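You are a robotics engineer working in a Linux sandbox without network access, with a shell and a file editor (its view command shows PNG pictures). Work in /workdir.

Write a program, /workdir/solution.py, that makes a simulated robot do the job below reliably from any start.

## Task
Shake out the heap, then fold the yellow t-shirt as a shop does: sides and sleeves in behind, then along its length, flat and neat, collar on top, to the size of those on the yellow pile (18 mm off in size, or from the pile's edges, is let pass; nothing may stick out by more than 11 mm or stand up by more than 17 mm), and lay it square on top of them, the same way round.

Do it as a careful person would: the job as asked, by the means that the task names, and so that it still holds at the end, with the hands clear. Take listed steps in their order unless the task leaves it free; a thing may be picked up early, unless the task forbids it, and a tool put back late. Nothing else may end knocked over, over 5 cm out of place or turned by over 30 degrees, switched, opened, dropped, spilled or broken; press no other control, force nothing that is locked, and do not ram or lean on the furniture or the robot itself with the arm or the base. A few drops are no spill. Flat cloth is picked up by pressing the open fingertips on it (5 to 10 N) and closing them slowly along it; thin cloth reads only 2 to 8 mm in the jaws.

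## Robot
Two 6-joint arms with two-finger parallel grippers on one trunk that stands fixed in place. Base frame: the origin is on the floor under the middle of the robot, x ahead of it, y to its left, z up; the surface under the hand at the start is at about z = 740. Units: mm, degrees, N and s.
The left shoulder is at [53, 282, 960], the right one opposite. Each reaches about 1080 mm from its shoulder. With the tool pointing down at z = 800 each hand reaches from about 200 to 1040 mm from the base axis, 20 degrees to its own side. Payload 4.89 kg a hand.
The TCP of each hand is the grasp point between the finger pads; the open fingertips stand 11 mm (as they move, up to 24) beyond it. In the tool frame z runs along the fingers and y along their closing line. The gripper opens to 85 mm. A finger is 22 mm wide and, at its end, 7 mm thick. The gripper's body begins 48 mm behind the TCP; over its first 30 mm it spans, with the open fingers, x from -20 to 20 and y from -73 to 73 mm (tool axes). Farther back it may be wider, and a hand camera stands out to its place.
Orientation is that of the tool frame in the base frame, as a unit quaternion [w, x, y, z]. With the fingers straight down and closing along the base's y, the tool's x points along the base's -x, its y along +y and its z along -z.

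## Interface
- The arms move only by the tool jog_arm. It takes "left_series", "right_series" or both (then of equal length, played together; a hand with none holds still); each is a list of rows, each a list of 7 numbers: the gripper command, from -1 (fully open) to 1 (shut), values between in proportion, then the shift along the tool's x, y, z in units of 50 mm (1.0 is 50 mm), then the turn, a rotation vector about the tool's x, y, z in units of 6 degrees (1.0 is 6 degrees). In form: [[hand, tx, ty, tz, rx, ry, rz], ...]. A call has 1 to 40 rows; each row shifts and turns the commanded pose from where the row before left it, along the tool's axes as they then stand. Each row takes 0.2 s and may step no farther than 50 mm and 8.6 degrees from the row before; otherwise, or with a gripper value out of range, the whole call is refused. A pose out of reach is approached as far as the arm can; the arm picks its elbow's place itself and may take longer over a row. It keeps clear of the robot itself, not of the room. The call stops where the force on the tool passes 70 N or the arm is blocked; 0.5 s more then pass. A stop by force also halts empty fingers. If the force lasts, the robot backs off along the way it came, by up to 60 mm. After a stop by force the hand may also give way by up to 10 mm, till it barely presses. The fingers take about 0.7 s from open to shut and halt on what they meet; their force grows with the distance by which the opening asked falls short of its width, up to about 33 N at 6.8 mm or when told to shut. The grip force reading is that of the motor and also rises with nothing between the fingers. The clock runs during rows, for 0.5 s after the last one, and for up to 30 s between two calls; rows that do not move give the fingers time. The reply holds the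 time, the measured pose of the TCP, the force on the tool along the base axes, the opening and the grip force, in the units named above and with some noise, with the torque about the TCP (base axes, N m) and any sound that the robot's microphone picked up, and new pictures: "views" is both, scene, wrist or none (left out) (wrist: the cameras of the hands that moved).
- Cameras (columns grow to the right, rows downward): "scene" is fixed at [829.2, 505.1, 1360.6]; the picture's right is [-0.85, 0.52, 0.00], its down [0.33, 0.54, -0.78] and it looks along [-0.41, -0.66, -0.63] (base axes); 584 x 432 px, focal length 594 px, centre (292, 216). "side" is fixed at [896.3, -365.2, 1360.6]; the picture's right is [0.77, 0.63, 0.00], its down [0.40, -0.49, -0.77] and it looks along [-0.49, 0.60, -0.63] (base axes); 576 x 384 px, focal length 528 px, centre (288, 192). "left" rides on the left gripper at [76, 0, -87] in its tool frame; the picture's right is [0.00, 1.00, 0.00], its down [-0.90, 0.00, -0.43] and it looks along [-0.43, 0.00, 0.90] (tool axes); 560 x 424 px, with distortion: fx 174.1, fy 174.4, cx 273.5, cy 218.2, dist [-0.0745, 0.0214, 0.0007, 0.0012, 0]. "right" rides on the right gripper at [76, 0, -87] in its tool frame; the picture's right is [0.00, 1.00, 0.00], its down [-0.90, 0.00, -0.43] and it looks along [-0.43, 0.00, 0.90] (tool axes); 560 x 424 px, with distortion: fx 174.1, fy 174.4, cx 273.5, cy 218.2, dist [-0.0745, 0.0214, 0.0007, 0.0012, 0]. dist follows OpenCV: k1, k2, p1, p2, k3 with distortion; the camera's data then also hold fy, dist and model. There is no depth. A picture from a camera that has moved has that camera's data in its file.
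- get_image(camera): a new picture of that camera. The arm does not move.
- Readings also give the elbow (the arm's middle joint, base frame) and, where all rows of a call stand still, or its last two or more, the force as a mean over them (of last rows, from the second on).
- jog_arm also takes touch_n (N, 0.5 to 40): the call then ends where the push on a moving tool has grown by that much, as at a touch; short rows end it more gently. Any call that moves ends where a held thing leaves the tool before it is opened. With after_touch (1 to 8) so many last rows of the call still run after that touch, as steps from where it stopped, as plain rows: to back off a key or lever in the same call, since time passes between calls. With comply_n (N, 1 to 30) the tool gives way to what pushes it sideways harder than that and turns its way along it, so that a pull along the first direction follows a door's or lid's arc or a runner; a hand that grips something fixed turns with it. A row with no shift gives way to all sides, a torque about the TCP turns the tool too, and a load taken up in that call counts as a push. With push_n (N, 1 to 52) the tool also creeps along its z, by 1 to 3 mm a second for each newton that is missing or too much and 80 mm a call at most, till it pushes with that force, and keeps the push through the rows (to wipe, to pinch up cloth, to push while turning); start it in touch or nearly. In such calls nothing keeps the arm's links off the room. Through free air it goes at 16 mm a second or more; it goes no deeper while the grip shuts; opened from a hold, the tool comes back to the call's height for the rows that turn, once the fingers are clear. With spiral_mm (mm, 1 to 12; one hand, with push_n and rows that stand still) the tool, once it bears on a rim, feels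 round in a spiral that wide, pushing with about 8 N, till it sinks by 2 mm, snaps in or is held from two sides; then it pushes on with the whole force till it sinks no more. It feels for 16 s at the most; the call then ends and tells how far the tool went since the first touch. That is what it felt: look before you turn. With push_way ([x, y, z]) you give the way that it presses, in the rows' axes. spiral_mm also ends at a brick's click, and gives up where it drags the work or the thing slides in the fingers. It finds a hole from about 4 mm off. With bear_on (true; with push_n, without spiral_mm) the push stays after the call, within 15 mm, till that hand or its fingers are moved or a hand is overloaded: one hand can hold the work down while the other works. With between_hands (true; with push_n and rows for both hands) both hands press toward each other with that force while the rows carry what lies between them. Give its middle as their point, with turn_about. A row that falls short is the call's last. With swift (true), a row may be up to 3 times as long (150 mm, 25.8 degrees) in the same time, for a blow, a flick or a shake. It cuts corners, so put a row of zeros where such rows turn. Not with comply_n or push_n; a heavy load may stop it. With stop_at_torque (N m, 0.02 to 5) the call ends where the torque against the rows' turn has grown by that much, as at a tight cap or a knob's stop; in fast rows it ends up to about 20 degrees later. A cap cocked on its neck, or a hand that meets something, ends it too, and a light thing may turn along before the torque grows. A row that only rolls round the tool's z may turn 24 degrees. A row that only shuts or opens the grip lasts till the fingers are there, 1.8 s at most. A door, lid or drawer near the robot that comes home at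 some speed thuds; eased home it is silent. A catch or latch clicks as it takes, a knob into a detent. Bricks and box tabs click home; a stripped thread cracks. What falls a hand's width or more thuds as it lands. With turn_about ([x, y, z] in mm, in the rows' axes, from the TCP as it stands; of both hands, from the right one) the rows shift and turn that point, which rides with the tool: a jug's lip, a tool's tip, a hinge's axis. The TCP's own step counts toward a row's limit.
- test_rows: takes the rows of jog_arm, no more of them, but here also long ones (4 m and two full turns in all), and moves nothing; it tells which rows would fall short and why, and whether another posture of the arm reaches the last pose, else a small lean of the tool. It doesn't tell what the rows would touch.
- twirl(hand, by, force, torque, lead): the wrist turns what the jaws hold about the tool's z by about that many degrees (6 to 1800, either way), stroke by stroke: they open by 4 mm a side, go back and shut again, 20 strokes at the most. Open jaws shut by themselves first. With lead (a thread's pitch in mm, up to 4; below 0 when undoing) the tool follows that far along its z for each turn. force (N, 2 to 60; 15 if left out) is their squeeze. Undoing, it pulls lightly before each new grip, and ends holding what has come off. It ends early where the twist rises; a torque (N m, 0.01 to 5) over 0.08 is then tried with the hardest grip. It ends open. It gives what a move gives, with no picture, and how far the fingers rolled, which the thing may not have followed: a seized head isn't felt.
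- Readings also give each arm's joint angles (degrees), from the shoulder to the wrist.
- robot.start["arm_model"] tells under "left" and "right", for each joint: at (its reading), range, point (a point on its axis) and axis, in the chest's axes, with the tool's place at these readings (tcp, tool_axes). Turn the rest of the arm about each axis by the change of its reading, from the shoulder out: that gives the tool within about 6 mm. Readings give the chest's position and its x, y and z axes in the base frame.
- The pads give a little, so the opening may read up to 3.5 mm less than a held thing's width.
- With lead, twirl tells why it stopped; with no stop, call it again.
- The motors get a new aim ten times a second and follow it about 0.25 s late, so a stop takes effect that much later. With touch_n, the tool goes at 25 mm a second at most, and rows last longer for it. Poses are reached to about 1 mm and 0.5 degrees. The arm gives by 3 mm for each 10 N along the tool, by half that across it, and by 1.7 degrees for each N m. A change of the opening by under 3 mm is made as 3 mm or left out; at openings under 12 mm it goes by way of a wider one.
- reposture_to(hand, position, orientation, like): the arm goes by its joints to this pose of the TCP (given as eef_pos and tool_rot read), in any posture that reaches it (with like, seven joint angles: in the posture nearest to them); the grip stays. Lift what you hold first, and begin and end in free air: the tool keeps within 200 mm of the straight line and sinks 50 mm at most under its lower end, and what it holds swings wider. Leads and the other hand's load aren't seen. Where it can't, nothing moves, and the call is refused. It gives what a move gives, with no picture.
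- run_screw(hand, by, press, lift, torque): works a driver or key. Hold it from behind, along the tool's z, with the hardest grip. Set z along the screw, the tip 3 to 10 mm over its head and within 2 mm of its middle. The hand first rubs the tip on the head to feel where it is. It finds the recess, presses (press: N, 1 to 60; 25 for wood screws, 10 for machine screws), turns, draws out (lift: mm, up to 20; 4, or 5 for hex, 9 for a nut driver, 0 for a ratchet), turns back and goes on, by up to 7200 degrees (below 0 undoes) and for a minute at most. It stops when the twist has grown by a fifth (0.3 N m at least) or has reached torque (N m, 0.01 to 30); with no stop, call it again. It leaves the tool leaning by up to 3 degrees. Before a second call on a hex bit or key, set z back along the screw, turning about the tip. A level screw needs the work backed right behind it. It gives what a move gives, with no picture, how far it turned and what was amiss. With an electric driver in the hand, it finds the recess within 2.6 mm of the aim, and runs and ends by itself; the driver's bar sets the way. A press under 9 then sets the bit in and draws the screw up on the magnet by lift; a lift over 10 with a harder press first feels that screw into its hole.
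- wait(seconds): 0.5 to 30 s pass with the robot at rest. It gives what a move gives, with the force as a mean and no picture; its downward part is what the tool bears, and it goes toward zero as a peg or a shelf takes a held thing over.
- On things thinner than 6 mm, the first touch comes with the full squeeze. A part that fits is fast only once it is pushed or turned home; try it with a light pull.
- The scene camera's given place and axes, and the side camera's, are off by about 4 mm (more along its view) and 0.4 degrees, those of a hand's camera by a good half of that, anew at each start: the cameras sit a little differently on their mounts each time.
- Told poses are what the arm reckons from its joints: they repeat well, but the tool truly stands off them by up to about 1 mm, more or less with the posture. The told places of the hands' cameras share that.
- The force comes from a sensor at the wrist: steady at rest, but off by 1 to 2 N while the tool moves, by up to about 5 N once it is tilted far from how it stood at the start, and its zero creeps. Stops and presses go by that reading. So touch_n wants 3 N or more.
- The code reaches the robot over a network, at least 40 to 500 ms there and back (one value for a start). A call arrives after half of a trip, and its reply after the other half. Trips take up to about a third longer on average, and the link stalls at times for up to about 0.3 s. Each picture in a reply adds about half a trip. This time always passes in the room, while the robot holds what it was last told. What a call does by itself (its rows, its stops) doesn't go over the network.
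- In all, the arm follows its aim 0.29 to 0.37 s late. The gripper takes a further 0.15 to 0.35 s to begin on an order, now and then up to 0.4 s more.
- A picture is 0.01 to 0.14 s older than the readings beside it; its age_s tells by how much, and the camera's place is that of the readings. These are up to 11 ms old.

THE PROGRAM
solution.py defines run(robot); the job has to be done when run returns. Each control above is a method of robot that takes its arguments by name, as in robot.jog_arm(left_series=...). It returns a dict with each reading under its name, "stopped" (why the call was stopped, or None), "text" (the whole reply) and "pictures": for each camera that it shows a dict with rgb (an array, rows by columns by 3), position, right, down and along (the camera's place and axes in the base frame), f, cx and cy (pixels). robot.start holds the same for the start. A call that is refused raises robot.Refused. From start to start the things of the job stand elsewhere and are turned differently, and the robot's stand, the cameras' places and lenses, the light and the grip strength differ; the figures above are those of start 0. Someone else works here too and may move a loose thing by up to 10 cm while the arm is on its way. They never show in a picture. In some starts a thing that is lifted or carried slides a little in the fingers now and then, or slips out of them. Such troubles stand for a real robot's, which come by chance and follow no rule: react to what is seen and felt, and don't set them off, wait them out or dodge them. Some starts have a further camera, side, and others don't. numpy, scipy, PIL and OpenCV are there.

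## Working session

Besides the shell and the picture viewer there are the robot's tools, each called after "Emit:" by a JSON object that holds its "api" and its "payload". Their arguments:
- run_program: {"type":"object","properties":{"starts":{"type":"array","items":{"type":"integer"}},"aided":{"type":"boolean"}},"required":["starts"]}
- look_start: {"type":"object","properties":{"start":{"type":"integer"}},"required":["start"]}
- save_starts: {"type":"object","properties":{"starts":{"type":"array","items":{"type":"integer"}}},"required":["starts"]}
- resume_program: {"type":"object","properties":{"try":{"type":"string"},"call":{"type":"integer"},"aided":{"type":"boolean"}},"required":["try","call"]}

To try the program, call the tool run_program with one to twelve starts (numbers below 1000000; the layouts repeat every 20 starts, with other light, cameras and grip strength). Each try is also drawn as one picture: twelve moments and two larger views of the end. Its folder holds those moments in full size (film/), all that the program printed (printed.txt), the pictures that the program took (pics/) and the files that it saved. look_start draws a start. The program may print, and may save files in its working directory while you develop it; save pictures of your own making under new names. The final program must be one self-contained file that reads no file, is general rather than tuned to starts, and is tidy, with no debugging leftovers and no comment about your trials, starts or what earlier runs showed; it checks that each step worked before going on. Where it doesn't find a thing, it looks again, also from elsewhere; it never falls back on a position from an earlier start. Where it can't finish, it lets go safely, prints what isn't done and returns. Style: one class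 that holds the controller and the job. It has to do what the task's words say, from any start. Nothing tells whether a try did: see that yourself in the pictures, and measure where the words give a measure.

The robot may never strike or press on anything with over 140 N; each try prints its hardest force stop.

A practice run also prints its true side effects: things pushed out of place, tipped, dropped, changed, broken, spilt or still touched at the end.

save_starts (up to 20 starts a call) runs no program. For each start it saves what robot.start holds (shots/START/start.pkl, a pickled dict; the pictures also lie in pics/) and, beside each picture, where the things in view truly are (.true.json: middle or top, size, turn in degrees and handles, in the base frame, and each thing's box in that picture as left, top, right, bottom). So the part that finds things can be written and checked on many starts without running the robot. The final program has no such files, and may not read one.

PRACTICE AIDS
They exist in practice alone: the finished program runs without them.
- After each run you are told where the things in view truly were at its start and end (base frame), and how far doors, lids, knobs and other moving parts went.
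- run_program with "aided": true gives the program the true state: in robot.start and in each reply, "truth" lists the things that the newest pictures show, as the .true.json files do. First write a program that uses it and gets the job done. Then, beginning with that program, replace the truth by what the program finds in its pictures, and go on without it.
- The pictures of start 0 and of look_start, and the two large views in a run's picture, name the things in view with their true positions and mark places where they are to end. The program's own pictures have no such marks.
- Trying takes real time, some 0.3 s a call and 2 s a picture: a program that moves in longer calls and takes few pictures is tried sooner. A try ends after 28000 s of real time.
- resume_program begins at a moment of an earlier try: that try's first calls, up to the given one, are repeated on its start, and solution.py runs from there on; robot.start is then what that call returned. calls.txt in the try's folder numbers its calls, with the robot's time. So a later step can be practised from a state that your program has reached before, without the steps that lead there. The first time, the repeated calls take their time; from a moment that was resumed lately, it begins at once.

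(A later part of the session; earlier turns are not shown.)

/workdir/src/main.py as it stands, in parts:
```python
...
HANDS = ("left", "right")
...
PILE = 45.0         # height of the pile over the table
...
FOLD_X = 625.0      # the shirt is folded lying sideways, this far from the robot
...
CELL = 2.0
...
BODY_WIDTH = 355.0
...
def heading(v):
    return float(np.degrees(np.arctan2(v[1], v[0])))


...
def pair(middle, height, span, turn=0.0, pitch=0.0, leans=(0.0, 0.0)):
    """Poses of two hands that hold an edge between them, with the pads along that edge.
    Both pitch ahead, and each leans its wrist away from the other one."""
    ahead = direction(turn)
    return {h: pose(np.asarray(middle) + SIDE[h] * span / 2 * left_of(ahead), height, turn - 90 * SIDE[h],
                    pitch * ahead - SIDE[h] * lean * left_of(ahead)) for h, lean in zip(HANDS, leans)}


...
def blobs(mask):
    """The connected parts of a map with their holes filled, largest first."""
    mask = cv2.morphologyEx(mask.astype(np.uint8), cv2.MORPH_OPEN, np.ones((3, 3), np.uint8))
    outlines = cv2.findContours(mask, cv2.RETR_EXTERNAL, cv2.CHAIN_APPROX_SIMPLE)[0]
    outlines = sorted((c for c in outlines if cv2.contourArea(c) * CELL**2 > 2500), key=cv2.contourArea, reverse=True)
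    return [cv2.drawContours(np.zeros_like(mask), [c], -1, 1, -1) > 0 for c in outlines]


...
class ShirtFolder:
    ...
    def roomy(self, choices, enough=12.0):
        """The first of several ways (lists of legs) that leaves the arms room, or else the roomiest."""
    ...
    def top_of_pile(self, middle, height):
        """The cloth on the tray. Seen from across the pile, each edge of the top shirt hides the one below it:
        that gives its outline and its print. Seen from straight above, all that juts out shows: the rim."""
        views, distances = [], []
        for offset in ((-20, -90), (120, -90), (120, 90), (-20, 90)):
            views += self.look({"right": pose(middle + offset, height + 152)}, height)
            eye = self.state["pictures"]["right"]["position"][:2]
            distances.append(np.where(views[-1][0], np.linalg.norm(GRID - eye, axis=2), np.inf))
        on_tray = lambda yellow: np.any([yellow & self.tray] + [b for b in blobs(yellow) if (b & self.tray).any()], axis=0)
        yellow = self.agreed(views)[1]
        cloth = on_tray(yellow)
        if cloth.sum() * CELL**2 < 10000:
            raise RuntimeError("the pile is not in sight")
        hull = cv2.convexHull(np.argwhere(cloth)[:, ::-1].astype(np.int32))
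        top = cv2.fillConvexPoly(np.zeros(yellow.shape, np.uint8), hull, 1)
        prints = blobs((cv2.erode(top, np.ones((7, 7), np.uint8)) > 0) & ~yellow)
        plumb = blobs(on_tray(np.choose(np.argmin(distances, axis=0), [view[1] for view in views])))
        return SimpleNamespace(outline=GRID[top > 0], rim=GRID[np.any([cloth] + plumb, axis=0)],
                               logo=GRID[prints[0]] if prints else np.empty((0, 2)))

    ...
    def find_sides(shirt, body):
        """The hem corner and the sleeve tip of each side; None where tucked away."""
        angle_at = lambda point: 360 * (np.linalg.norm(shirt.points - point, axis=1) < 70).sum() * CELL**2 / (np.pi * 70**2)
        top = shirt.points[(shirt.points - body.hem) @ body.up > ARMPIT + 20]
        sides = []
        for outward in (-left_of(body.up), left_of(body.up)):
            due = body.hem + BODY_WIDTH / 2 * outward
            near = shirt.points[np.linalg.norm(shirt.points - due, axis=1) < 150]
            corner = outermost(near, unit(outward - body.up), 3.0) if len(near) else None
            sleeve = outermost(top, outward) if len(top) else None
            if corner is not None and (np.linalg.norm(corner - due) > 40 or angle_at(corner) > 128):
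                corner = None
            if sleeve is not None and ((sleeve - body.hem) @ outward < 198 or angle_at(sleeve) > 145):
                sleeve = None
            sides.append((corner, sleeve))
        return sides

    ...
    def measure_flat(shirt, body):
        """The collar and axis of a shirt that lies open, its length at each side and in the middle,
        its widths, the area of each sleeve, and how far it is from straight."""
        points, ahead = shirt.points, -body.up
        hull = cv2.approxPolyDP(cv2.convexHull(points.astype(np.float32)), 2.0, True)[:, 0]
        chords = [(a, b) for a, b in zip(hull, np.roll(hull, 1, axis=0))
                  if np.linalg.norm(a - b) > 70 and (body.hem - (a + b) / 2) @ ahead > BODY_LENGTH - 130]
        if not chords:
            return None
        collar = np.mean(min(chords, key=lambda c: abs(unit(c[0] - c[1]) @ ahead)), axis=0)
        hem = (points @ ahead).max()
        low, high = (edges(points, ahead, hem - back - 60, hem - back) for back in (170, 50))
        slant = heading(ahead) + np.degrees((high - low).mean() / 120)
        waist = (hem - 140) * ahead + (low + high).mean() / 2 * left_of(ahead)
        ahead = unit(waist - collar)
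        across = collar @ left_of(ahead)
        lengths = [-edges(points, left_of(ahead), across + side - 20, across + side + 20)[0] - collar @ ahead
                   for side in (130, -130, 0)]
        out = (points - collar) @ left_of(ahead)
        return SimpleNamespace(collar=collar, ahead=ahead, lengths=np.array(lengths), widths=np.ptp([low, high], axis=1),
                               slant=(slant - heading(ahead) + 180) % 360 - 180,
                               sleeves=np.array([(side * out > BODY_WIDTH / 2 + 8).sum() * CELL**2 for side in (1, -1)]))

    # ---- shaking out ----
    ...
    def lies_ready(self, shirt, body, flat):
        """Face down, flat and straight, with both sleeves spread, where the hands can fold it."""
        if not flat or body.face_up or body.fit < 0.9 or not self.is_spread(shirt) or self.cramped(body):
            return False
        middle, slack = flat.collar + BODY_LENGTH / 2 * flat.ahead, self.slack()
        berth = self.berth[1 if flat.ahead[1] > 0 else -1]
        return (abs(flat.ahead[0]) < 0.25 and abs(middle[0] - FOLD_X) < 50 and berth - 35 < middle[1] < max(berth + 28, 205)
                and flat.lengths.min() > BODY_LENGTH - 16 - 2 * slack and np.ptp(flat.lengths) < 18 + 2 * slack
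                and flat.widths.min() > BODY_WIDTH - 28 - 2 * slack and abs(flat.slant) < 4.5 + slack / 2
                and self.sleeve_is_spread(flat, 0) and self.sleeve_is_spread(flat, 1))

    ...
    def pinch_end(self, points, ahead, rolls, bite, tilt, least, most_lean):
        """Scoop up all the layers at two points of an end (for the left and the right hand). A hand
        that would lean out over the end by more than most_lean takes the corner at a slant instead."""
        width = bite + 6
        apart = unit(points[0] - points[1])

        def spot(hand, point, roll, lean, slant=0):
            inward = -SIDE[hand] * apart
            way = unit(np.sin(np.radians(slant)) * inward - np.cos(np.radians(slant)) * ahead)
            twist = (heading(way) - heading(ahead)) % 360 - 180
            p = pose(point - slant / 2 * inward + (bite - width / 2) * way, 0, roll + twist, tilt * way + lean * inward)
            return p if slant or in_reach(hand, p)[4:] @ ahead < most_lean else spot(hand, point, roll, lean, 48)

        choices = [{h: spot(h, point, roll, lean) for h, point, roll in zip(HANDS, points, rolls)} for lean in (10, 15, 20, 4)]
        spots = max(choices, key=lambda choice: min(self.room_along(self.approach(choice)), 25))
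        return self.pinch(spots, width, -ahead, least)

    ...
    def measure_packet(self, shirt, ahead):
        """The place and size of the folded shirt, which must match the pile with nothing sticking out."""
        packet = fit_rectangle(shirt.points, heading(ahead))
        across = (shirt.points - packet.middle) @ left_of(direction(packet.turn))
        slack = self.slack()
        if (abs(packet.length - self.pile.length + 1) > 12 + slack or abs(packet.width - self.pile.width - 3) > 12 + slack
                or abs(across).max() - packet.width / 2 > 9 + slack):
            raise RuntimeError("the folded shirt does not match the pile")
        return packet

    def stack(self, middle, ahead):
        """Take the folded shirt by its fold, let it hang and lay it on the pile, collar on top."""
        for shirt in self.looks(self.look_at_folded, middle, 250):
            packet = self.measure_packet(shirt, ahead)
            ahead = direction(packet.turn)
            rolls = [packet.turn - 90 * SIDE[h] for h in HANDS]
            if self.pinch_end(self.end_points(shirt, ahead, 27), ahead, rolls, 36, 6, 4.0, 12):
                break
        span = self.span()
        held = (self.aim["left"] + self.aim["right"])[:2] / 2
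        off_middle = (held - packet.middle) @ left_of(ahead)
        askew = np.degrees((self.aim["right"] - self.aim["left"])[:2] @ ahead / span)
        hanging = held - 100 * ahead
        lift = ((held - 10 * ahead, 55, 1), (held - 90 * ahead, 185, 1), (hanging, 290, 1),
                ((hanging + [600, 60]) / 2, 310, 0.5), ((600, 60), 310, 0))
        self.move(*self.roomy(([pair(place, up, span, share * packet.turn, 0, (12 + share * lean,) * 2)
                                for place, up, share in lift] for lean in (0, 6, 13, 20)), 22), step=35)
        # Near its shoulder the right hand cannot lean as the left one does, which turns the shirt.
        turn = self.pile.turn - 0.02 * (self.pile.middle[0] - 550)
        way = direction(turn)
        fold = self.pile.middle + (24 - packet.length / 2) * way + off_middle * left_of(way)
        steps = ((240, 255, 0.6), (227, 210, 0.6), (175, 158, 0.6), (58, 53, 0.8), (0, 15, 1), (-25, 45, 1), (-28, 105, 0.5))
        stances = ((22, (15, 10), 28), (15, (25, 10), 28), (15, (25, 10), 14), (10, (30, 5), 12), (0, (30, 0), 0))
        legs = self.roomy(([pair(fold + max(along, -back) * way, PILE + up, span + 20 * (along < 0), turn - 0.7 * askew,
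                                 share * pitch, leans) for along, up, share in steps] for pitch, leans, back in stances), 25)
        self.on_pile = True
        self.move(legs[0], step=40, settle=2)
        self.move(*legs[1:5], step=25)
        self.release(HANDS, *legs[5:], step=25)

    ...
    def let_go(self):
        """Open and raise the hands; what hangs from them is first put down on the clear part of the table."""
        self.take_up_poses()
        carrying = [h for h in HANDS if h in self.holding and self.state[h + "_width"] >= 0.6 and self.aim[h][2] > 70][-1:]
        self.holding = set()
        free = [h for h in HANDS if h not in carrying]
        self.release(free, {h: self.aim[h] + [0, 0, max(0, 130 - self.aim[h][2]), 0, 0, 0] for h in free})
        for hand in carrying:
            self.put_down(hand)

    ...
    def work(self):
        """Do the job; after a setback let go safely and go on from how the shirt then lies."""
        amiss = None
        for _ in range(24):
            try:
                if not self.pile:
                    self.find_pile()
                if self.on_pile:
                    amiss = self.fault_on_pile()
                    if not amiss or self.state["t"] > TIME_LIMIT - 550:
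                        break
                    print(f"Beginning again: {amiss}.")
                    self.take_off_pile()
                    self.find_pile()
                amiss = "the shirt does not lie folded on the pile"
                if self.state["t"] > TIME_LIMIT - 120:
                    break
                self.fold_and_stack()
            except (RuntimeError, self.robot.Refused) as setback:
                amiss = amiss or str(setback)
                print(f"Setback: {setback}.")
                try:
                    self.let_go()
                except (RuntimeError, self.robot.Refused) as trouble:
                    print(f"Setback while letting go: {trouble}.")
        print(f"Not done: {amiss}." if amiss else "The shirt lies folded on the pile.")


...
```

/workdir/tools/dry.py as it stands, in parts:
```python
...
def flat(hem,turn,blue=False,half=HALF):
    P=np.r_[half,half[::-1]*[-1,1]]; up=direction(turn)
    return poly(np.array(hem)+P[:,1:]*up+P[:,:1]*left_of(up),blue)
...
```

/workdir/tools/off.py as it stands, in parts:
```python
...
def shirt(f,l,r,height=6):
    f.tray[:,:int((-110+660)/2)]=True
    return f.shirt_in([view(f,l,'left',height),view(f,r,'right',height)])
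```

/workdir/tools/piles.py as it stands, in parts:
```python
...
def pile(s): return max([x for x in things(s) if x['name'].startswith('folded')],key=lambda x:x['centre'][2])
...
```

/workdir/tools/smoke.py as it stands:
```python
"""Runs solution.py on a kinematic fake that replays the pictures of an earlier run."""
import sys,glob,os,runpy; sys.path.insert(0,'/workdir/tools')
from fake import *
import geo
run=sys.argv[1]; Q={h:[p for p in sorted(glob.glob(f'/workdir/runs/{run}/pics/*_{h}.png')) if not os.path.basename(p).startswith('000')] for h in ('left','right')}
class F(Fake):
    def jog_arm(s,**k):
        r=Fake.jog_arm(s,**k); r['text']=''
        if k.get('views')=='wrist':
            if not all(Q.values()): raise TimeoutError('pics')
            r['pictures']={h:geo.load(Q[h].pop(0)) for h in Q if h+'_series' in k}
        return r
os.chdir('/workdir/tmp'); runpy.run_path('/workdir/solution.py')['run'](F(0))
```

```bash
cd /workdir && python - <<'EOF'
p='src/main.py'; s=open(p).read()
def rep(a,b,n=1):
    global s
    assert s.count(a)==n,(s.count(a),a); s=s.replace(a,b)
rep("        amiss = None\n        for _ in range(24):","        amiss, setbacks = None, (RuntimeError, ValueError, IndexError, self.robot.Refused)\n        for _ in range(24):")
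rep("except (RuntimeError, self.robot.Refused) as","except setbacks as",2)
open(p,'w').write(s)
EOF
awk 'length>120{print FILENAME": "FNR": "length}' src/main.py; python -m pyflakes src/main.py 2>&1 | head; cat src/main.py src/debug.py > solution.py; python tools/smoke.py 028_start128; tail -6 tmp/log.txt | cut -c1-200; python tools/dry.py 11 2 | grep -E "####### |ERR|room" | cut -c1-170 | uniq
```

```text
src/main.py: 497: 123
src/main.py: 549: 124
src/main.py: 584: 121
src/main.py: 586: 121
src/main.py: 764: 124
src/main.py: 888: 127
src/main.py: 920: 122
src/main.py: 946: 125
src/main.py: 949: 125
src/main.py: 1006: 123
python3.13: No module named pyflakes
CAP pics
   PACKET L 234 W 211 out 4 pile 235 208
[t=199 c62] < measure_packet {'middle': [631.0, 14.0], 'turn': 87.56, 'length': 233.57, 'width': 210.83} 
   HOLD {'left': [555.0, 116.0, 8.0, -2.0, 10.0, -6.0], 'right': [714.0, 112.0, 8.0, 178.0, -10.0, -6.0]}
[t=208 c64] < pinch True w 6 6 aim [554.0, 97.0, 8.0] [713.0, 93.0, 8.0] 
PRINT CAP pics
END t=267 None
################ layout 11 clear -100.5 lane 185.0
  room 14 (34, 4, 5) {'left': [859.0, 34.0, 8.0, -180.0, 0.0, 0.0], 'right': [389.0, 34.0, 8.0, 0.0, 0.0, 0.0]}
  room 15 (35, 4, 5) {'left': [500.0, 420.0, 380.0, -90.0, 0.0, 0.0], 'right': [500.0, -50.0, 380.0, 90.0, 0.0, 0.0]}
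  room 19 (39, 0, 5) {'left': [739.0, 327.0, 28.0, -8.0, -25.0, 4.0], 'right': [588.0, 351.0, 28.0, -8.0, 25.0, -4.0]}
  room 20 (40, 4, 5) {'left': [748.0, 390.0, 128.0, -8.0, -25.0, 4.0], 'right': [597.0, 414.0, 128.0, -8.0, 25.0, -4.0]}
  room -0 (19, 0, 5) {'left': [600.0, 135.0, 310.0, -90.0, 0.0, -12.0], 'right': [600.0, -15.0, 310.0, 90.0, 0.0, 12.0]}
################ layout 2 clear -27.75 lane 229.0
  room 14 (34, 3, 1) {'left': [859.0, 318.0, 8.0, -180.0, 0.0, 0.0], 'right': [389.0, 318.0, 8.0, 0.0, -20.0, 0.0]}
  room 19 (39, 3, 2) {'left': [500.0, 464.0, 380.0, -90.0, 0.0, 0.0], 'right': [500.0, -6.0, 380.0, 90.0, 0.0, 0.0]}
  room -1 (19, 0, 5) {'left': [739.0, 421.0, 28.0, -8.0, -11.0, -3.0], 'right': [588.0, 445.0, 28.0, -8.0, 9.0, -6.0]}
  room 3 (24, 0, 5) {'left': [600.0, 134.0, 310.0, -90.0, 0.0, -12.0], 'right': [600.0, -14.0, 310.0, 90.0, 0.0, 12.0]}
  room 4 (48, 3, 2) {'left': [668.0, 509.0, 128.0, 7.0, -25.0, -4.0], 'right': [517.0, 485.0, 128.0, 7.0, 25.0, 4.0]}
  room 8 (46, 3, 1) {'left': [780.0, 488.0, 250.0, 0.0, 0.0, 0.0], 'right': [580.0, 228.0, 250.0, 0.0, 0.0, 0.0]}
  room 11 (428, 4, 4) {'right': [450.0, 130.0, 590.0, 90.0, 0.0, 0.0]}
```

```bash
cd /workdir && python - <<'EOF'
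p='src/main.py'; s=open(p).read()
def rep(a,b,n=1):
    global s
    assert s.count(a)==n,(s.count(a),a); s=s.replace(a,b)
rep('''        on_tray = lambda yellow: np.any([yellow & self.tray] + [b for b in blobs(yellow) if (b & self.tray).any()], axis=0)
''','''        on_tray = lambda seen: np.any([seen & self.tray] + [b for b in blobs(seen) if (b & self.tray).any()], axis=0)
''')
rep('''        angle_at = lambda point: 360 * (np.linalg.norm(shirt.points - point, axis=1) < 70).sum() * CELL**2 / (np.pi * 70**2)
''','''        angle_at = lambda at: 360 / np.pi * (np.linalg.norm(shirt.points - at, axis=1) < 70).sum() * (CELL / 70)**2
''')
rep('''        return SimpleNamespace(collar=collar, ahead=ahead, lengths=np.array(lengths), widths=np.ptp([low, high], axis=1),
                               slant=(slant - heading(ahead) + 180) % 360 - 180,
                               sleeves=np.array([(side * out > BODY_WIDTH / 2 + 8).sum() * CELL**2 for side in (1, -1)]))
''','''        sleeves = [(side * out > BODY_WIDTH / 2 + 8).sum() * CELL**2 for side in (1, -1)]
        return SimpleNamespace(collar=collar, ahead=ahead, lengths=np.array(lengths), sleeves=sleeves,
                               widths=np.ptp([low, high], axis=1), slant=(slant - heading(ahead) + 180) % 360 - 180)
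''')
rep('''        return (abs(flat.ahead[0]) < 0.25 and abs(middle[0] - FOLD_X) < 50 and berth - 35 < middle[1] < max(berth + 28, 205)
''','''        return (abs(flat.ahead[0]) < 0.25 and abs(middle[0] - FOLD_X) < 50
                and berth - 35 < middle[1] < max(berth + 28, 205)
''')
rep('''        choices = [{h: spot(h, point, roll, lean) for h, point, roll in zip(HANDS, points, rolls)} for lean in (10, 15, 20, 4)]
''','''        choices = [{h: spot(h, point, roll, lean) for h, point, roll in zip(HANDS, points, rolls)}
                   for lean in (10, 15, 20, 4)]
''')
rep('''        if (abs(packet.length - self.pile.length + 1) > 12 + slack or abs(packet.width - self.pile.width - 3) > 12 + slack
''','''        if (max(abs(packet.length - self.pile.length + 1), abs(packet.width - self.pile.width - 3)) > 12 + slack
''')
a=s.index("        steps = ((240, 255, 0.6)"); b=s.index("        self.on_pile = True\n")
s=s[:a]+'''        steps = ((240, 255, 0.6), (227, 210, 0.6), (175, 158, 0.6), (58, 53, 0.8), (0, 15, 1),
                 (-25, 45, 1), (-28, 105, 0.5))
        stances = ((22, (15, 10), 28), (15, (25, 10), 28), (15, (25, 10), 14), (10, (30, 5), 12), (0, (30, 0), 0))
        legs = self.roomy(([pair(fold + max(along, -back) * way, PILE + up, span + 20 * (along < 0),
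                                 turn - 0.7 * askew, share * pitch, leans) for along, up, share in steps]
                           for pitch, leans, back in stances), 25)
'''+s[b:]
rep('''        carrying = [h for h in HANDS if h in self.holding and self.state[h + "_width"] >= 0.6 and self.aim[h][2] > 70][-1:]
''','''        carrying = [h for h in sorted(self.holding) if self.state[h + "_width"] >= 0.6 and self.aim[h][2] > 70][-1:]
''')
open(p,'w').write(s)
EOF
awk 'length>120{print FILENAME": "FNR": "length}' src/main.py; cat src/main.py src/debug.py > solution.py; python tools/smoke.py 028_start131; tail -12 tmp/log.txt | cut -c1-200; sed -n '/def fold_length/,/def pat_flat/p' src/main.py
```

```text
Beginning again: the shirt does not lie square on the pile.
Beginning again: the shirt juts out over the pile.
CAP pics
[t=537 c159] < look_at_folded {'openness': 0.27} 
   PACKET L 232 W 215 out 1 pile 240 214
[t=537 c159] < measure_packet {'middle': [619.0, 22.0], 'turn': 86.26, 'length': 231.65, 'width': 215.19} 
   HOLD {'left': [545.0, 118.0, 8.0, -4.0, 10.0, -6.0], 'right': [706.0, 118.0, 8.0, 176.0, -10.0, -6.0]}
[t=546 c161] < pinch True w 6 6 aim [543.0, 99.0, 8.0] [705.0, 99.0, 8.0] 
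   EDGES [[-9.0, 0.0], [16.0, 1.0]] rot -1.6 logo 0.93 [4. 2.]
   RIM [[-11.0, 3.0], [24.0, 8.0]]
[t=616 c176] < fault_on_pile the shirt juts out over the pile 
PRINT Beginning again: the shirt juts out over the pile.
[t=616 c176] > take_off_pile [] 
PRINT CAP pics
END t=643 None
    def fold_length(self, flat):
        """Bring the hem over to the shoulders, with the left hand at the farther corner."""
        ahead = flat.ahead
        away = left_of(ahead) * np.sign(left_of(ahead)[0])
        for shirt in self.looks(self.look_at_folded, flat.collar + BODY_LENGTH / 2 * ahead, 330):
            self.check_sides(shirt, flat)
            corners = sorted(self.end_points(shirt, ahead, 28), key=lambda p: -p[0])
            if self.pinch_end(corners, ahead, [heading(away)] * 2, 40, 9, 2.5, 2):
                break
        collar = np.percentile(shirt.points @ ahead, 0.1)
        middle = edges(shirt.points, ahead, collar + 50, collar + 200).mean() * left_of(ahead)
        fold = collar + self.pile.length + 7
        span = (self.aim["left"] - self.aim["right"])[:2] @ away
        goals = {}
        for h in HANDS:
            # An edge that is held at a slant falls outward.
            inset = 11 * abs(direction(self.aim[h][3]) @ ahead)
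            goals[h] = (2 * fold - self.aim[h][:2] @ ahead) * ahead + middle + (2 + SIDE[h] * (span / 2 - inset)) * away
        self.fold_over(goals, 28, 30, 56)
        return middle + (collar + self.pile.length / 2) * ahead

    # ---- stacking ----

    def measure_packet(self, shirt, ahead):
        """The place and size of the folded shirt, which must match the pile with nothing sticking out."""
        packet = fit_rectangle(shirt.points, heading(ahead))
        across = (shirt.points - packet.middle) @ left_of(direction(packet.turn))
        slack = self.slack()
        if (max(abs(packet.length - self.pile.length + 1), abs(packet.width - self.pile.width - 3)) > 12 + slack
                or abs(across).max() - packet.width / 2 > 9 + slack):
            raise RuntimeError("the folded shirt does not match the pile")
        return packet

    def stack(self, middle, ahead):
        """Take the folded shirt by its fold, let it hang and lay it on the pile, collar on top."""
        for shirt in self.looks(self.look_at_folded, middle, 250):
            packet = self.measure_packet(shirt, ahead)
            ahead = direction(packet.turn)
            rolls = [packet.turn - 90 * SIDE[h] for h in HANDS]
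            if self.pinch_end(self.end_points(shirt, ahead, 27), ahead, rolls, 36, 6, 4.0, 12):
                break
        span = self.span()
        held = (self.aim["left"] + self.aim["right"])[:2] / 2
        off_middle = (held - packet.middle) @ left_of(ahead)
        askew = np.degrees((self.aim["right"] - self.aim["left"])[:2] @ ahead / span)
        hanging = held - 100 * ahead
        lift = ((held - 10 * ahead, 55, 1), (held - 90 * ahead, 185, 1), (hanging, 290, 1),
                ((hanging + [600, 60]) / 2, 310, 0.5), ((600, 60), 310, 0))
        self.move(*self.roomy(([pair(place, up, span, share * packet.turn, 0, (12 + share * lean,) * 2)
                                for place, up, share in lift] for lean in (0, 6, 13, 20)), 22), step=35)
        # Near its shoulder the right hand cannot lean as the left one does, which turns the shirt.
        turn = self.pile.turn - 0.02 * (self.pile.middle[0] - 550)
        way = direction(turn)
        fold = self.pile.middle + (24 - packet.length / 2) * way + off_middle * left_of(way)
        steps = ((240, 255, 0.6), (227, 210, 0.6), (175, 158, 0.6), (58, 53, 0.8), (0, 15, 1),
                 (-25, 45, 1), (-28, 105, 0.5))
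        stances = ((22, (15, 10), 28), (15, (25, 10), 28), (15, (25, 10), 14), (10, (30, 5), 12), (0, (30, 0), 0))
        legs = self.roomy(([pair(fold + max(along, -back) * way, PILE + up, span + 20 * (along < 0),
                                 turn - 0.7 * askew, share * pitch, leans) for along, up, share in steps]
                           for pitch, leans, back in stances), 25)
        self.on_pile = True
        self.move(legs[0], step=40, settle=2)
        self.move(*legs[1:5], step=25)
        self.release(HANDS, *legs[5:], step=25)

    def pat_flat(self):
```

```bash
cd /workdir && cp src/main.py dev/main_v10.py && cp src/main.py solution.py && wc -l solution.py && cat solution.py | sed -n 1,420p
```

```text
1055 solution.py
"""Shake out a heaped t-shirt, fold it as a shop does and lay it on the pile."""
from types import SimpleNamespace

import cv2
import numpy as np
from scipy.spatial.transform import Rotation

HANDS = ("left", "right")
SIDE = {"left": 1, "right": -1}
OTHER = {"left": "right", "right": "left"}
DOWN = np.diag([-1.0, 1.0, -1.0])

TABLE = 740.0       # height of the table top
PILE = 45.0         # height of the pile over the table
TIP = 24.0          # the shut fingertips stand this far beyond the TCP
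OPEN = 85.0         # widest opening of the jaws
LEFT_LIMIT = 620.0  # the left wrist keeps to this side of the wall
SHELF = (700.0, 1465.0)  # the arms keep in front of this x or below this z
MOST_ROLL = 168.0   # the last joint turns no farther
FOLD_X = 625.0      # the shirt is folded lying sideways, this far from the robot
TIME_LIMIT = 1900.0

# Top-down maps cover this part of the table: first index along x, second along y.
CELL = 2.0
CORNER = np.array([200.0, -660.0])
GRID = np.stack(np.meshgrid(np.arange(200.0, 1000, CELL), np.arange(-660.0, 680, CELL), indexing="ij"), -1)

# The outline of a wide-open finger in its hand's picture, in focal lengths from the centre.
FINGER_IN_VIEW = np.array([(0.37, 0.6), (0.29, 0.11), (0.46, 0.11), (0.92, 0.37), (2.0, 1.2), (2.0, 2.0)])

# Rough measures of the open shirt, to recognise it by; the folds go by what is seen.
BODY_WIDTH = 355.0
BODY_LENGTH = 475.0
ARMPIT = 270.0
SIDE_SPAN = 352.0  # from a hem corner to the tip of the sleeve
OPEN_AREA = 179000.0


def unit(v):
    return np.asarray(v, float) / np.linalg.norm(v)


def heading(v):
    return float(np.degrees(np.arctan2(v[1], v[0])))


def direction(degrees):
    return np.array([np.cos(np.radians(degrees)), np.sin(np.radians(degrees))])


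def left_of(v):
    return np.array([-v[1], v[0]])


def pose(xy, height, roll=0.0, tilt=(0.0, 0.0)):
    """A hand pose: fingertip x, y and height over the table, the roll about the fingers,
    and the tilt (degrees) of the fingers from straight down toward x and toward y."""
    return np.array([xy[0], xy[1], height, roll, tilt[0], tilt[1]], float)


def tool_frame(p):
    """The TCP and the tool's axes at a hand pose."""
    swing = Rotation.from_rotvec([p[5], -p[4], 0.0], degrees=True)
    axes = (swing * Rotation.from_euler("z", p[3], degrees=True)).as_matrix() @ DOWN
    return np.array([p[0], p[1], TABLE + p[2]]) - TIP * axes[:, 2], axes


def pair(middle, height, span, turn=0.0, pitch=0.0, leans=(0.0, 0.0)):
    """Poses of two hands that hold an edge between them, with the pads along that edge.
    Both pitch ahead, and each leans its wrist away from the other one."""
    ahead = direction(turn)
    return {h: pose(np.asarray(middle) + SIDE[h] * span / 2 * left_of(ahead), height, turn - 90 * SIDE[h],
                    pitch * ahead - SIDE[h] * lean * left_of(ahead)) for h, lean in zip(HANDS, leans)}


def arm_heading(hand, point):
    """Where an arm points when its wrist stands over a point."""
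    out = point[:2] - [60.0, 420.0 * SIDE[hand]]
    return heading(out) + SIDE[hand] * np.degrees(np.arcsin(min(133 / np.linalg.norm(out), 1)))


def arm_shape(hand, p):
    """How far the arm is stretched at a hand pose, and the arm as capsules (end, end, radius).
    A wrist that stands close over its shoulder counts as drawn in."""
    tcp, axes = tool_frame(p)
    x, y, z = axes.T
    base = np.array([60.0, 420.0 * SIDE[hand], 960.0])
    wrist3 = tcp - 242 * z
    swing = arm_heading(hand, wrist3)
    ahead, across = np.r_[direction(swing), 0], np.r_[direction(swing + 90), 0]
    inward = -SIDE[hand] * across
    wrist2 = wrist3 - 100 * unit(np.cross(z, across))
    wrist1 = wrist2 - 127 * inward
    far, high = (wrist1 - base) @ ahead, wrist1[2] - base[2]
    stretch = np.hypot(far, high)
    rise = np.arctan2(high, far) + np.arccos(np.clip((425**2 + stretch**2 - 392**2) / (850 * stretch), -1, 1))
    elbow = base + 425 * (np.cos(rise) * ahead + [0, 0, np.sin(rise)])
    capsules = [(elbow, wrist1, 42), (wrist1, wrist2, 42), (wrist2, wrist3, 42),
                (base + 138 * inward, elbow + 138 * inward, 55), (elbow + 138 * inward, elbow, 66),
                (wrist3 - 20 * z, tcp - 130 * z, 42), (tcp - 130 * z, tcp - 10 * z, 30),
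                (tcp - 55 * z - 45 * y, tcp - 55 * z + 45 * y, 30), (tcp - 100 * z, tcp - 87 * z + 76 * x, 25)]
    return min(stretch, 1.3 * far) if far < 200 else stretch, capsules


def in_reach(hand, p):
    """The pose, with the fingers leaning away from the shoulder or toward it as far as reach needs."""
    swing = arm_heading(hand, p[:2] - 266 * np.sin(np.radians(p[4:])))
    p = np.r_[p[:3], np.clip(p[3], swing - MOST_ROLL, swing + MOST_ROLL), p[4:]]
    outward = unit(p[:2] - [60.0, 420.0 * SIDE[hand]])
    leaning = lambda degrees: p + np.r_[0, 0, 0, 0, degrees * outward]
    stretch = arm_shape(hand, p)[0]
    if 175 <= stretch <= 803:
        return p
    low, high = 0.0, (80.0 - p[4:] @ outward if stretch > 803 else -50.0)
    for _ in range(9):
        middle = (low + high) / 2
        now = arm_shape(hand, leaning(middle))[0]
        if now <= 803 if stretch > 803 else now >= 175:
            high = middle
        else:
            low = middle
    return leaning(high)


def room_at(poses):
    """How much room (mm) is left at these poses: to the other arm, the room and the end of reach."""
    shapes = {h: arm_shape(h, poses[h]) for h in HANDS}
    share = np.linspace(0, 1, 12)[:, None]
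    spots = {h: np.concatenate([a + share * (b - a) for a, b, _ in shapes[h][1]]) for h in HANDS}
    radii = {h: np.repeat([r for _, _, r in shapes[h][1]], len(share)) for h in HANDS}
    apart = np.linalg.norm(spots["left"][:, None] - spots["right"], axis=2)
    between = (apart - radii["left"][:, None] - radii["right"]).min()
    shelf = min(((SHELF - spots[h][:, ::2]).max(axis=1) - radii[h]).min() for h in HANDS)
    reach = 3 * (816 - max(shapes[h][0] for h in HANDS))
    return min(between - 20, shelf, LEFT_LIMIT - spots["left"][:, 1].max(), reach)


def project(camera, points):
    """Where points of the base frame show in a camera's picture."""
    ray = points - np.asarray(camera["position"])
    depth = np.maximum(ray @ np.asarray(camera["along"]), 1.0)
    x, y = ray @ np.asarray(camera["right"]) / depth, ray @ np.asarray(camera["down"]) / depth
    k1, k2, p1, p2, k3 = camera.get("dist", np.zeros(5))
    r2 = np.minimum(x * x + y * y, 9.0)
    gain = 1 + k1 * r2 + k2 * r2**2 + k3 * r2**3
    x, y = x * gain + 2 * p1 * x * y + p2 * (r2 + 2 * x * x), y * gain + p1 * (r2 + 2 * y * y) + 2 * p2 * x * y
    return camera["f"] * x + camera["cx"], camera.get("fy", camera["f"]) * y + camera["cy"]


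def blobs(mask):
    """The connected parts of a map with their holes filled, largest first."""
    mask = cv2.morphologyEx(mask.astype(np.uint8), cv2.MORPH_OPEN, np.ones((3, 3), np.uint8))
    outlines = cv2.findContours(mask, cv2.RETR_EXTERNAL, cv2.CHAIN_APPROX_SIMPLE)[0]
    outlines = sorted((c for c in outlines if cv2.contourArea(c) * CELL**2 > 2500), key=cv2.contourArea, reverse=True)
    return [cv2.drawContours(np.zeros_like(mask), [c], -1, 1, -1) > 0 for c in outlines]


def sample(mask, points):
    """A map's values at points of the table."""
    cell = np.rint((points - CORNER) / CELL).astype(int)
    return mask[np.clip(cell[..., 0], 0, mask.shape[0] - 1), np.clip(cell[..., 1], 0, mask.shape[1] - 1)]


def outermost(points, way, depth=6.0):
    """The middle of the points that lie farthest along a direction."""
    along = points @ way
    best = points[along.argmax()]
    return points[(along > along.max() - depth) & (np.linalg.norm(points - best, axis=1) < 60)].mean(0)


def edges(points, ahead, low, high):
    """The right and the left edge of an outline, as the median over a stretch along a direction."""
    along, across = points @ ahead, points @ left_of(ahead)
    slices = [across[abs(along - s) <= 2] for s in np.arange(low, high + 1, 4.0)]
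    found = [(s.min() - CELL / 2, s.max() + CELL / 2) for s in slices if len(s)]
    if not found:
        raise RuntimeError("an edge of the cloth is not where it should be")
    return np.median(found, axis=0)


def fit_rectangle(points, near):
    """Middle, heading, length and width of a roughly rectangular outline that lies near a heading."""
    turn = near
    for _ in range(3):
        ahead = direction(turn)
        along = points @ ahead
        middle, reach = (along.min() + along.max()) / 2, np.ptp(along)
        back = edges(points, ahead, middle - 0.38 * reach, middle - 0.08 * reach)
        front = edges(points, ahead, middle + 0.02 * reach, middle + 0.32 * reach)
        turn += np.degrees((front - back).mean() / (0.4 * reach))
    ahead = direction(turn)
    along = points @ ahead
    low, high = np.percentile(along, [0.3, 99.7])
    right, left = edges(points, ahead, low + 30, high - 45)
    return SimpleNamespace(middle=(low + high) / 2 * ahead + (right + left) / 2 * left_of(ahead),
                           turn=turn, length=high - low + CELL, width=left - right)


class ShirtFolder:
    """Moves both arms, looks through the hand cameras and carries out the job."""

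    def __init__(self, robot):
        self.robot = robot
        self.state = robot.start
        self.aim = {h: self.measured(h, 0.0) for h in HANDS}
        self.opening = {h: float(self.state[h + "_width"]) for h in HANDS}
        self.holding = set()
        self.wood = {}
        self.pile = None
        self.tray = np.zeros(GRID.shape[:2], bool)
        self.lane = 200.0  # the shirt is shaken out around this y
        self.berth = {}    # the y of its middle for folding, with the collar to the right (1) or left (-1)
        self.on_pile = False

    # ---- moving ----

    def frame(self, hand):
        w, x, y, z = self.state[hand + "_tool_rot"]
        return np.array(self.state[hand + "_eef_pos"], float), Rotation.from_quat([x, y, z, w]).as_matrix()

    def measured(self, hand, near_roll):
        """The hand's pose as the robot reads it."""
        tcp, axes = self.frame(hand)
        finger = axes[:, 2]
        tilt = finger[:2] / max(np.linalg.norm(finger[:2]), 1e-9) * np.degrees(np.arccos(np.clip(-finger[2], -1, 1)))
        upright = Rotation.from_rotvec([-tilt[1], tilt[0], 0.0], degrees=True).apply(axes[:, 1])
        roll = (heading(upright) - 90 - near_roll + 180) % 360 - 180 + near_roll
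        tip = tcp + TIP * finger
        return pose(tip, tip[2] - TABLE, roll, tilt)

    def plan(self, legs, step=45.0, turn=8.0):
        """Poses of both hands, row by row, along legs that each give the goal of one hand or both."""
        aim = dict(self.aim)
        path = [{h: in_reach(h, aim[h]) for h in HANDS}]
        for leg in legs:
            start, aim = aim, {**aim, **leg}
            at = lambda share: {h: in_reach(h, start[h] + share * (aim[h] - start[h])) for h in HANDS}
            marks = np.linspace(0, 1, 13)
            coarse = [at(share) for share in marks]
            cost = [max(max(np.linalg.norm(tool_frame(b[h])[0] - tool_frame(a[h])[0]) / step,
                            np.linalg.norm((b[h] - a[h])[3:]) / turn) for h in HANDS) + 1e-6
                    for a, b in zip(coarse, coarse[1:])]
            spent = np.r_[0, np.cumsum(cost)]
            rows = int(np.ceil(spent[-1]))
            path += [at(np.interp(spent[-1] * k / rows, spent, marks)) for k in range(1, rows + 1)]
        return path[1:], aim

    def room_along(self, legs):
        return min(map(room_at, self.plan(legs)[0]))

    def roomy(self, choices, enough=12.0):
        """The first of several ways (lists of legs) that leaves the arms room, or else the roomiest."""
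        tried = []
        for legs in choices:
            tried.append((self.room_along(legs), legs))
            if tried[-1][0] >= enough:
                break
        return max(tried, key=lambda t: t[0])[1]

    def rows_for(self, path, hands, limit):
        """Rows of jog_arm that take the hands along a path; steps over the limit are divided."""
        series = {h: [] for h in hands}
        frames = {h: self.frame(h) for h in hands}
        for poses in path:
            steps = {}
            for h in hands:
                (tcp, axes), frames[h] = frames[h], tool_frame(poses[h])
                steps[h] = axes.T @ (frames[h][0] - tcp), Rotation.from_matrix(axes.T @ frames[h][1])
            parts = int(max(max(np.linalg.norm(shift) / 49.5, np.degrees(spin.magnitude()) / 8.5)
                            for shift, spin in steps.values()) / limit) + 1
            for h, (shift, spin) in steps.items():
                share = spin.as_rotvec(degrees=True) / parts
                for k in range(parts):
                    local = Rotation.from_rotvec(-k * share, degrees=True).apply(shift / parts)
                    series[h].append([self.grip_command(h), *(local / 50).tolist(), *(share / 6).tolist()])
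        return series

    def grip_command(self, hand):
        return float(np.clip(1 - 2 * self.opening[hand] / OPEN, -1, 1))

    def jog(self, series, **options):
        """One call of the robot; what a hand holds must still be there afterwards."""
        self.state = self.robot.jog_arm(**{h + "_series": rows for h, rows in series.items()}, **options)
        for h in self.holding:
            if self.state[h + "_width"] < 0.6:
                self.take_up_poses()
                raise RuntimeError(f"the cloth slipped from the {h} hand")

    def take_up_poses(self):
        self.aim = {h: self.measured(h, self.aim[h][3]) for h in HANDS}

    def move(self, *legs, step=45.0, settle=0, let_go=(), **options):
        """Move along the legs and check the arrival. let_go: hands that first open where they stand."""
        path, aim = self.plan(legs, step * (3 if options.get("swift") else 1))
        if min(map(room_at, path)) < min(-20, room_at(self.aim_in_reach()) - 5):
            raise RuntimeError("there is no room for the next move")
        hands = [h for h in HANDS if h in let_go or any(h in leg for leg in legs)]
        self.holding -= set(let_go)
        series = self.rows_for(path + path[-1:] * settle, hands, 3 if options.get("swift") else 1)
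        if let_go:
            series = {h: [[self.grip_command(h), 0, 0, 0, 0, 0, 0]] + rows for h, rows in series.items()}
        views = options.pop("views", "none")
        count = len(series[hands[0]])
        for first in range(0, count, 40):
            self.jog({h: rows[first:first + 40] for h, rows in series.items()},
                     views=views if first + 40 >= count else "none", **options)
            if self.state["stopped"]:
                break
        missed = max(np.linalg.norm(self.frame(h)[0] - tool_frame(path[-1][h])[0]) for h in hands)
        if self.state["stopped"] or missed > 15:
            self.take_up_poses()
            if "touch_n" not in options:
                raise RuntimeError(f"a move ended early ({self.state['stopped'] or 'out of reach'})")
        else:
            self.aim = aim

    def aim_in_reach(self):
        return {h: in_reach(h, self.aim[h]) for h in HANDS}

    def shifted(self, hands, x=0.0, y=0.0, up=0.0):
        return {h: self.aim[h] + [x, y, up, 0, 0, 0] for h in hands}

    def span(self):
        return float(np.linalg.norm((self.aim["left"] - self.aim["right"])[:3]))

    # ---- handling cloth ----

    @staticmethod
    def approach(spots, aside=None):
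        """The legs that bring the fingertips down on spots (poses on the table) while another hand goes
        aside. Where the hands are to stand close, the right one comes in from its own side."""
        close = len(spots) == 2 and abs(spots["left"][1] - spots["right"][1]) < 120
        steps = ((140, -130), (80, 0), (8, 0)) if close else ((140, 0), (8, 0))
        legs = [{h: p + [0, y * (h == "right"), up, 0, 0, 0] for h, p in spots.items()} for up, y in steps]
        legs[0].update(aside or {})
        return legs

    def clear_of_tray(self, points, margin):
        tray = GRID[self.tray][::7]
        return all(np.linalg.norm(tray - point[:2], axis=1).min() > margin for point in points)

    def pinch(self, spots, width, sweep=None, least=0.6, aside=None):
        """Set the open fingertips on cloth that lies on the table, and take hold of it."""
        if not self.clear_of_tray(spots.values(), 30):
            raise RuntimeError("the cloth lies too near the tray")
        self.opening.update(dict.fromkeys(spots, width))
        self.move(*self.approach(spots, aside))
        return self.take_hold(list(spots), sweep, least)

    def take_hold(self, hands, sweep=None, least=0.6):
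        """Press the fingertips on the cloth and shut them along it; tells whether they hold enough.
        With sweep (a direction) the finger on that side stays where it is and the other comes all the way."""
        series = {}
        for h in hands:
            axes = self.frame(h)[1]
            closing = unit(axes[:2, 1])
            travel = 0.4 if sweep is None else np.sign(closing @ sweep) * (self.opening[h] / 2 - 2)
            shift = (axes.T @ np.r_[travel / 4 * closing, 0] / 50).tolist()
            start = self.grip_command(h)
            series[h] = ([[start, 0, 0, 0, 0, 0, 0]] * 2
                         + [[start + (1 - start) * share, *shift, 0, 0, 0] for share in (0.2, 0.4, 0.6, 1.0)]
                         + [[1, 0.002, 0, 0, 0, 0, 0], [1, -0.002, 0, 0, 0, 0, 0]])
            self.opening[h] = 0.0
        self.jog(series, push_n=7)
        self.take_up_poses()
        if all(least <= self.state[h + "_width"] < 18 for h in hands):
            self.holding |= set(hands)
            return True
        back = np.zeros(2) if sweep is None else -30 * sweep
        self.release(hands, self.shifted(hands, *back, 12), self.shifted(hands, *back, 120))
        return False

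    def release(self, hands, *legs, width=38.0, **options):
        """Open the jaws, then move along the legs."""
        for h in hands:
            self.opening[h] = width
        self.move(*legs, let_go=hands, **options)

    def shake(self, hands):
        jerks = [(-30, 45), (40, -45), (-30, 45), (40, -45), (0, 0)]
        self.move(*[self.shifted(hands, x=x, up=up) for x, up in jerks], settle=2, swift=True)

    def stretch(self, most):
        """Draw the hands apart till the cloth between them is taut, and ease off again."""
        if most < 6:
            return
        along = (self.aim["left"] - self.aim["right"])[:2] / self.span()
        apart = lambda by: {h: self.aim[h] + np.r_[SIDE[h] * by / 2 * along, 0, 0, 0, 0] for h in HANDS}
        self.move(apart(most), touch_n=3)
        if self.state["stopped"]:
            self.move(apart(-16))

    def lay(self, depth, end, turn=0.0):
        """Draw what hangs from both hands out on the table, away from the robot, and let go.
        It is laid less turned than asked where the arms have no room."""
        steps = ((depth + 70, depth + 25), (depth + 25, depth - 50), (depth - 20, depth - 150),
                 (70, 45), (0, 10), (-32, 11), (-40, 80))
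        legs = self.roomy([pair(np.asarray(end) - back * direction(share * turn), up, self.span(), share * turn)
                           for back, up in steps] for share in (1.0, 0.75, 0.5, 0.25, 0.0))
        self.move(*legs[:5])
        self.release(HANDS, *legs[5:], step=35)

    # ---- seeing ----

    def top_down(self, hand, height):
        """What a hand's newest picture shows of a level plane: maps of seen, yellow and blue."""
        camera = self.state["pictures"][hand]
        columns, rows = project(camera, np.dstack([GRID, np.full(GRID.shape[:2], TABLE + height)]))
        light = np.log(cv2.GaussianBlur(camera["rgb"].astype(np.float32), (0, 0), 0.6) + 8)
        red, green, blue = np.moveaxis(light, -1, 0)
        free = np.ones(red.shape, np.uint8)
        outline = np.r_[FINGER_IN_VIEW, FINGER_IN_VIEW[::-1] * [-1, 1]] * camera["f"] + [camera["cx"], camera["cy"]]
        cv2.fillPoly(free, [outline.astype(np.int32)], 0)
        layers = np.dstack([2 * green - red - blue, red - blue, free]).astype(np.float32)
        yellowness, warmth, seen = np.moveaxis(
            cv2.remap(layers, columns.astype(np.float32), rows.astype(np.float32), cv2.INTER_LINEAR), -1, 0)
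        seen = seen > 0.99
        if hand not in self.wood:
            table = seen & (GRID[..., 0] > 350)
            self.wood[hand] = np.median(yellowness[table]), np.median(warmth[table])
```

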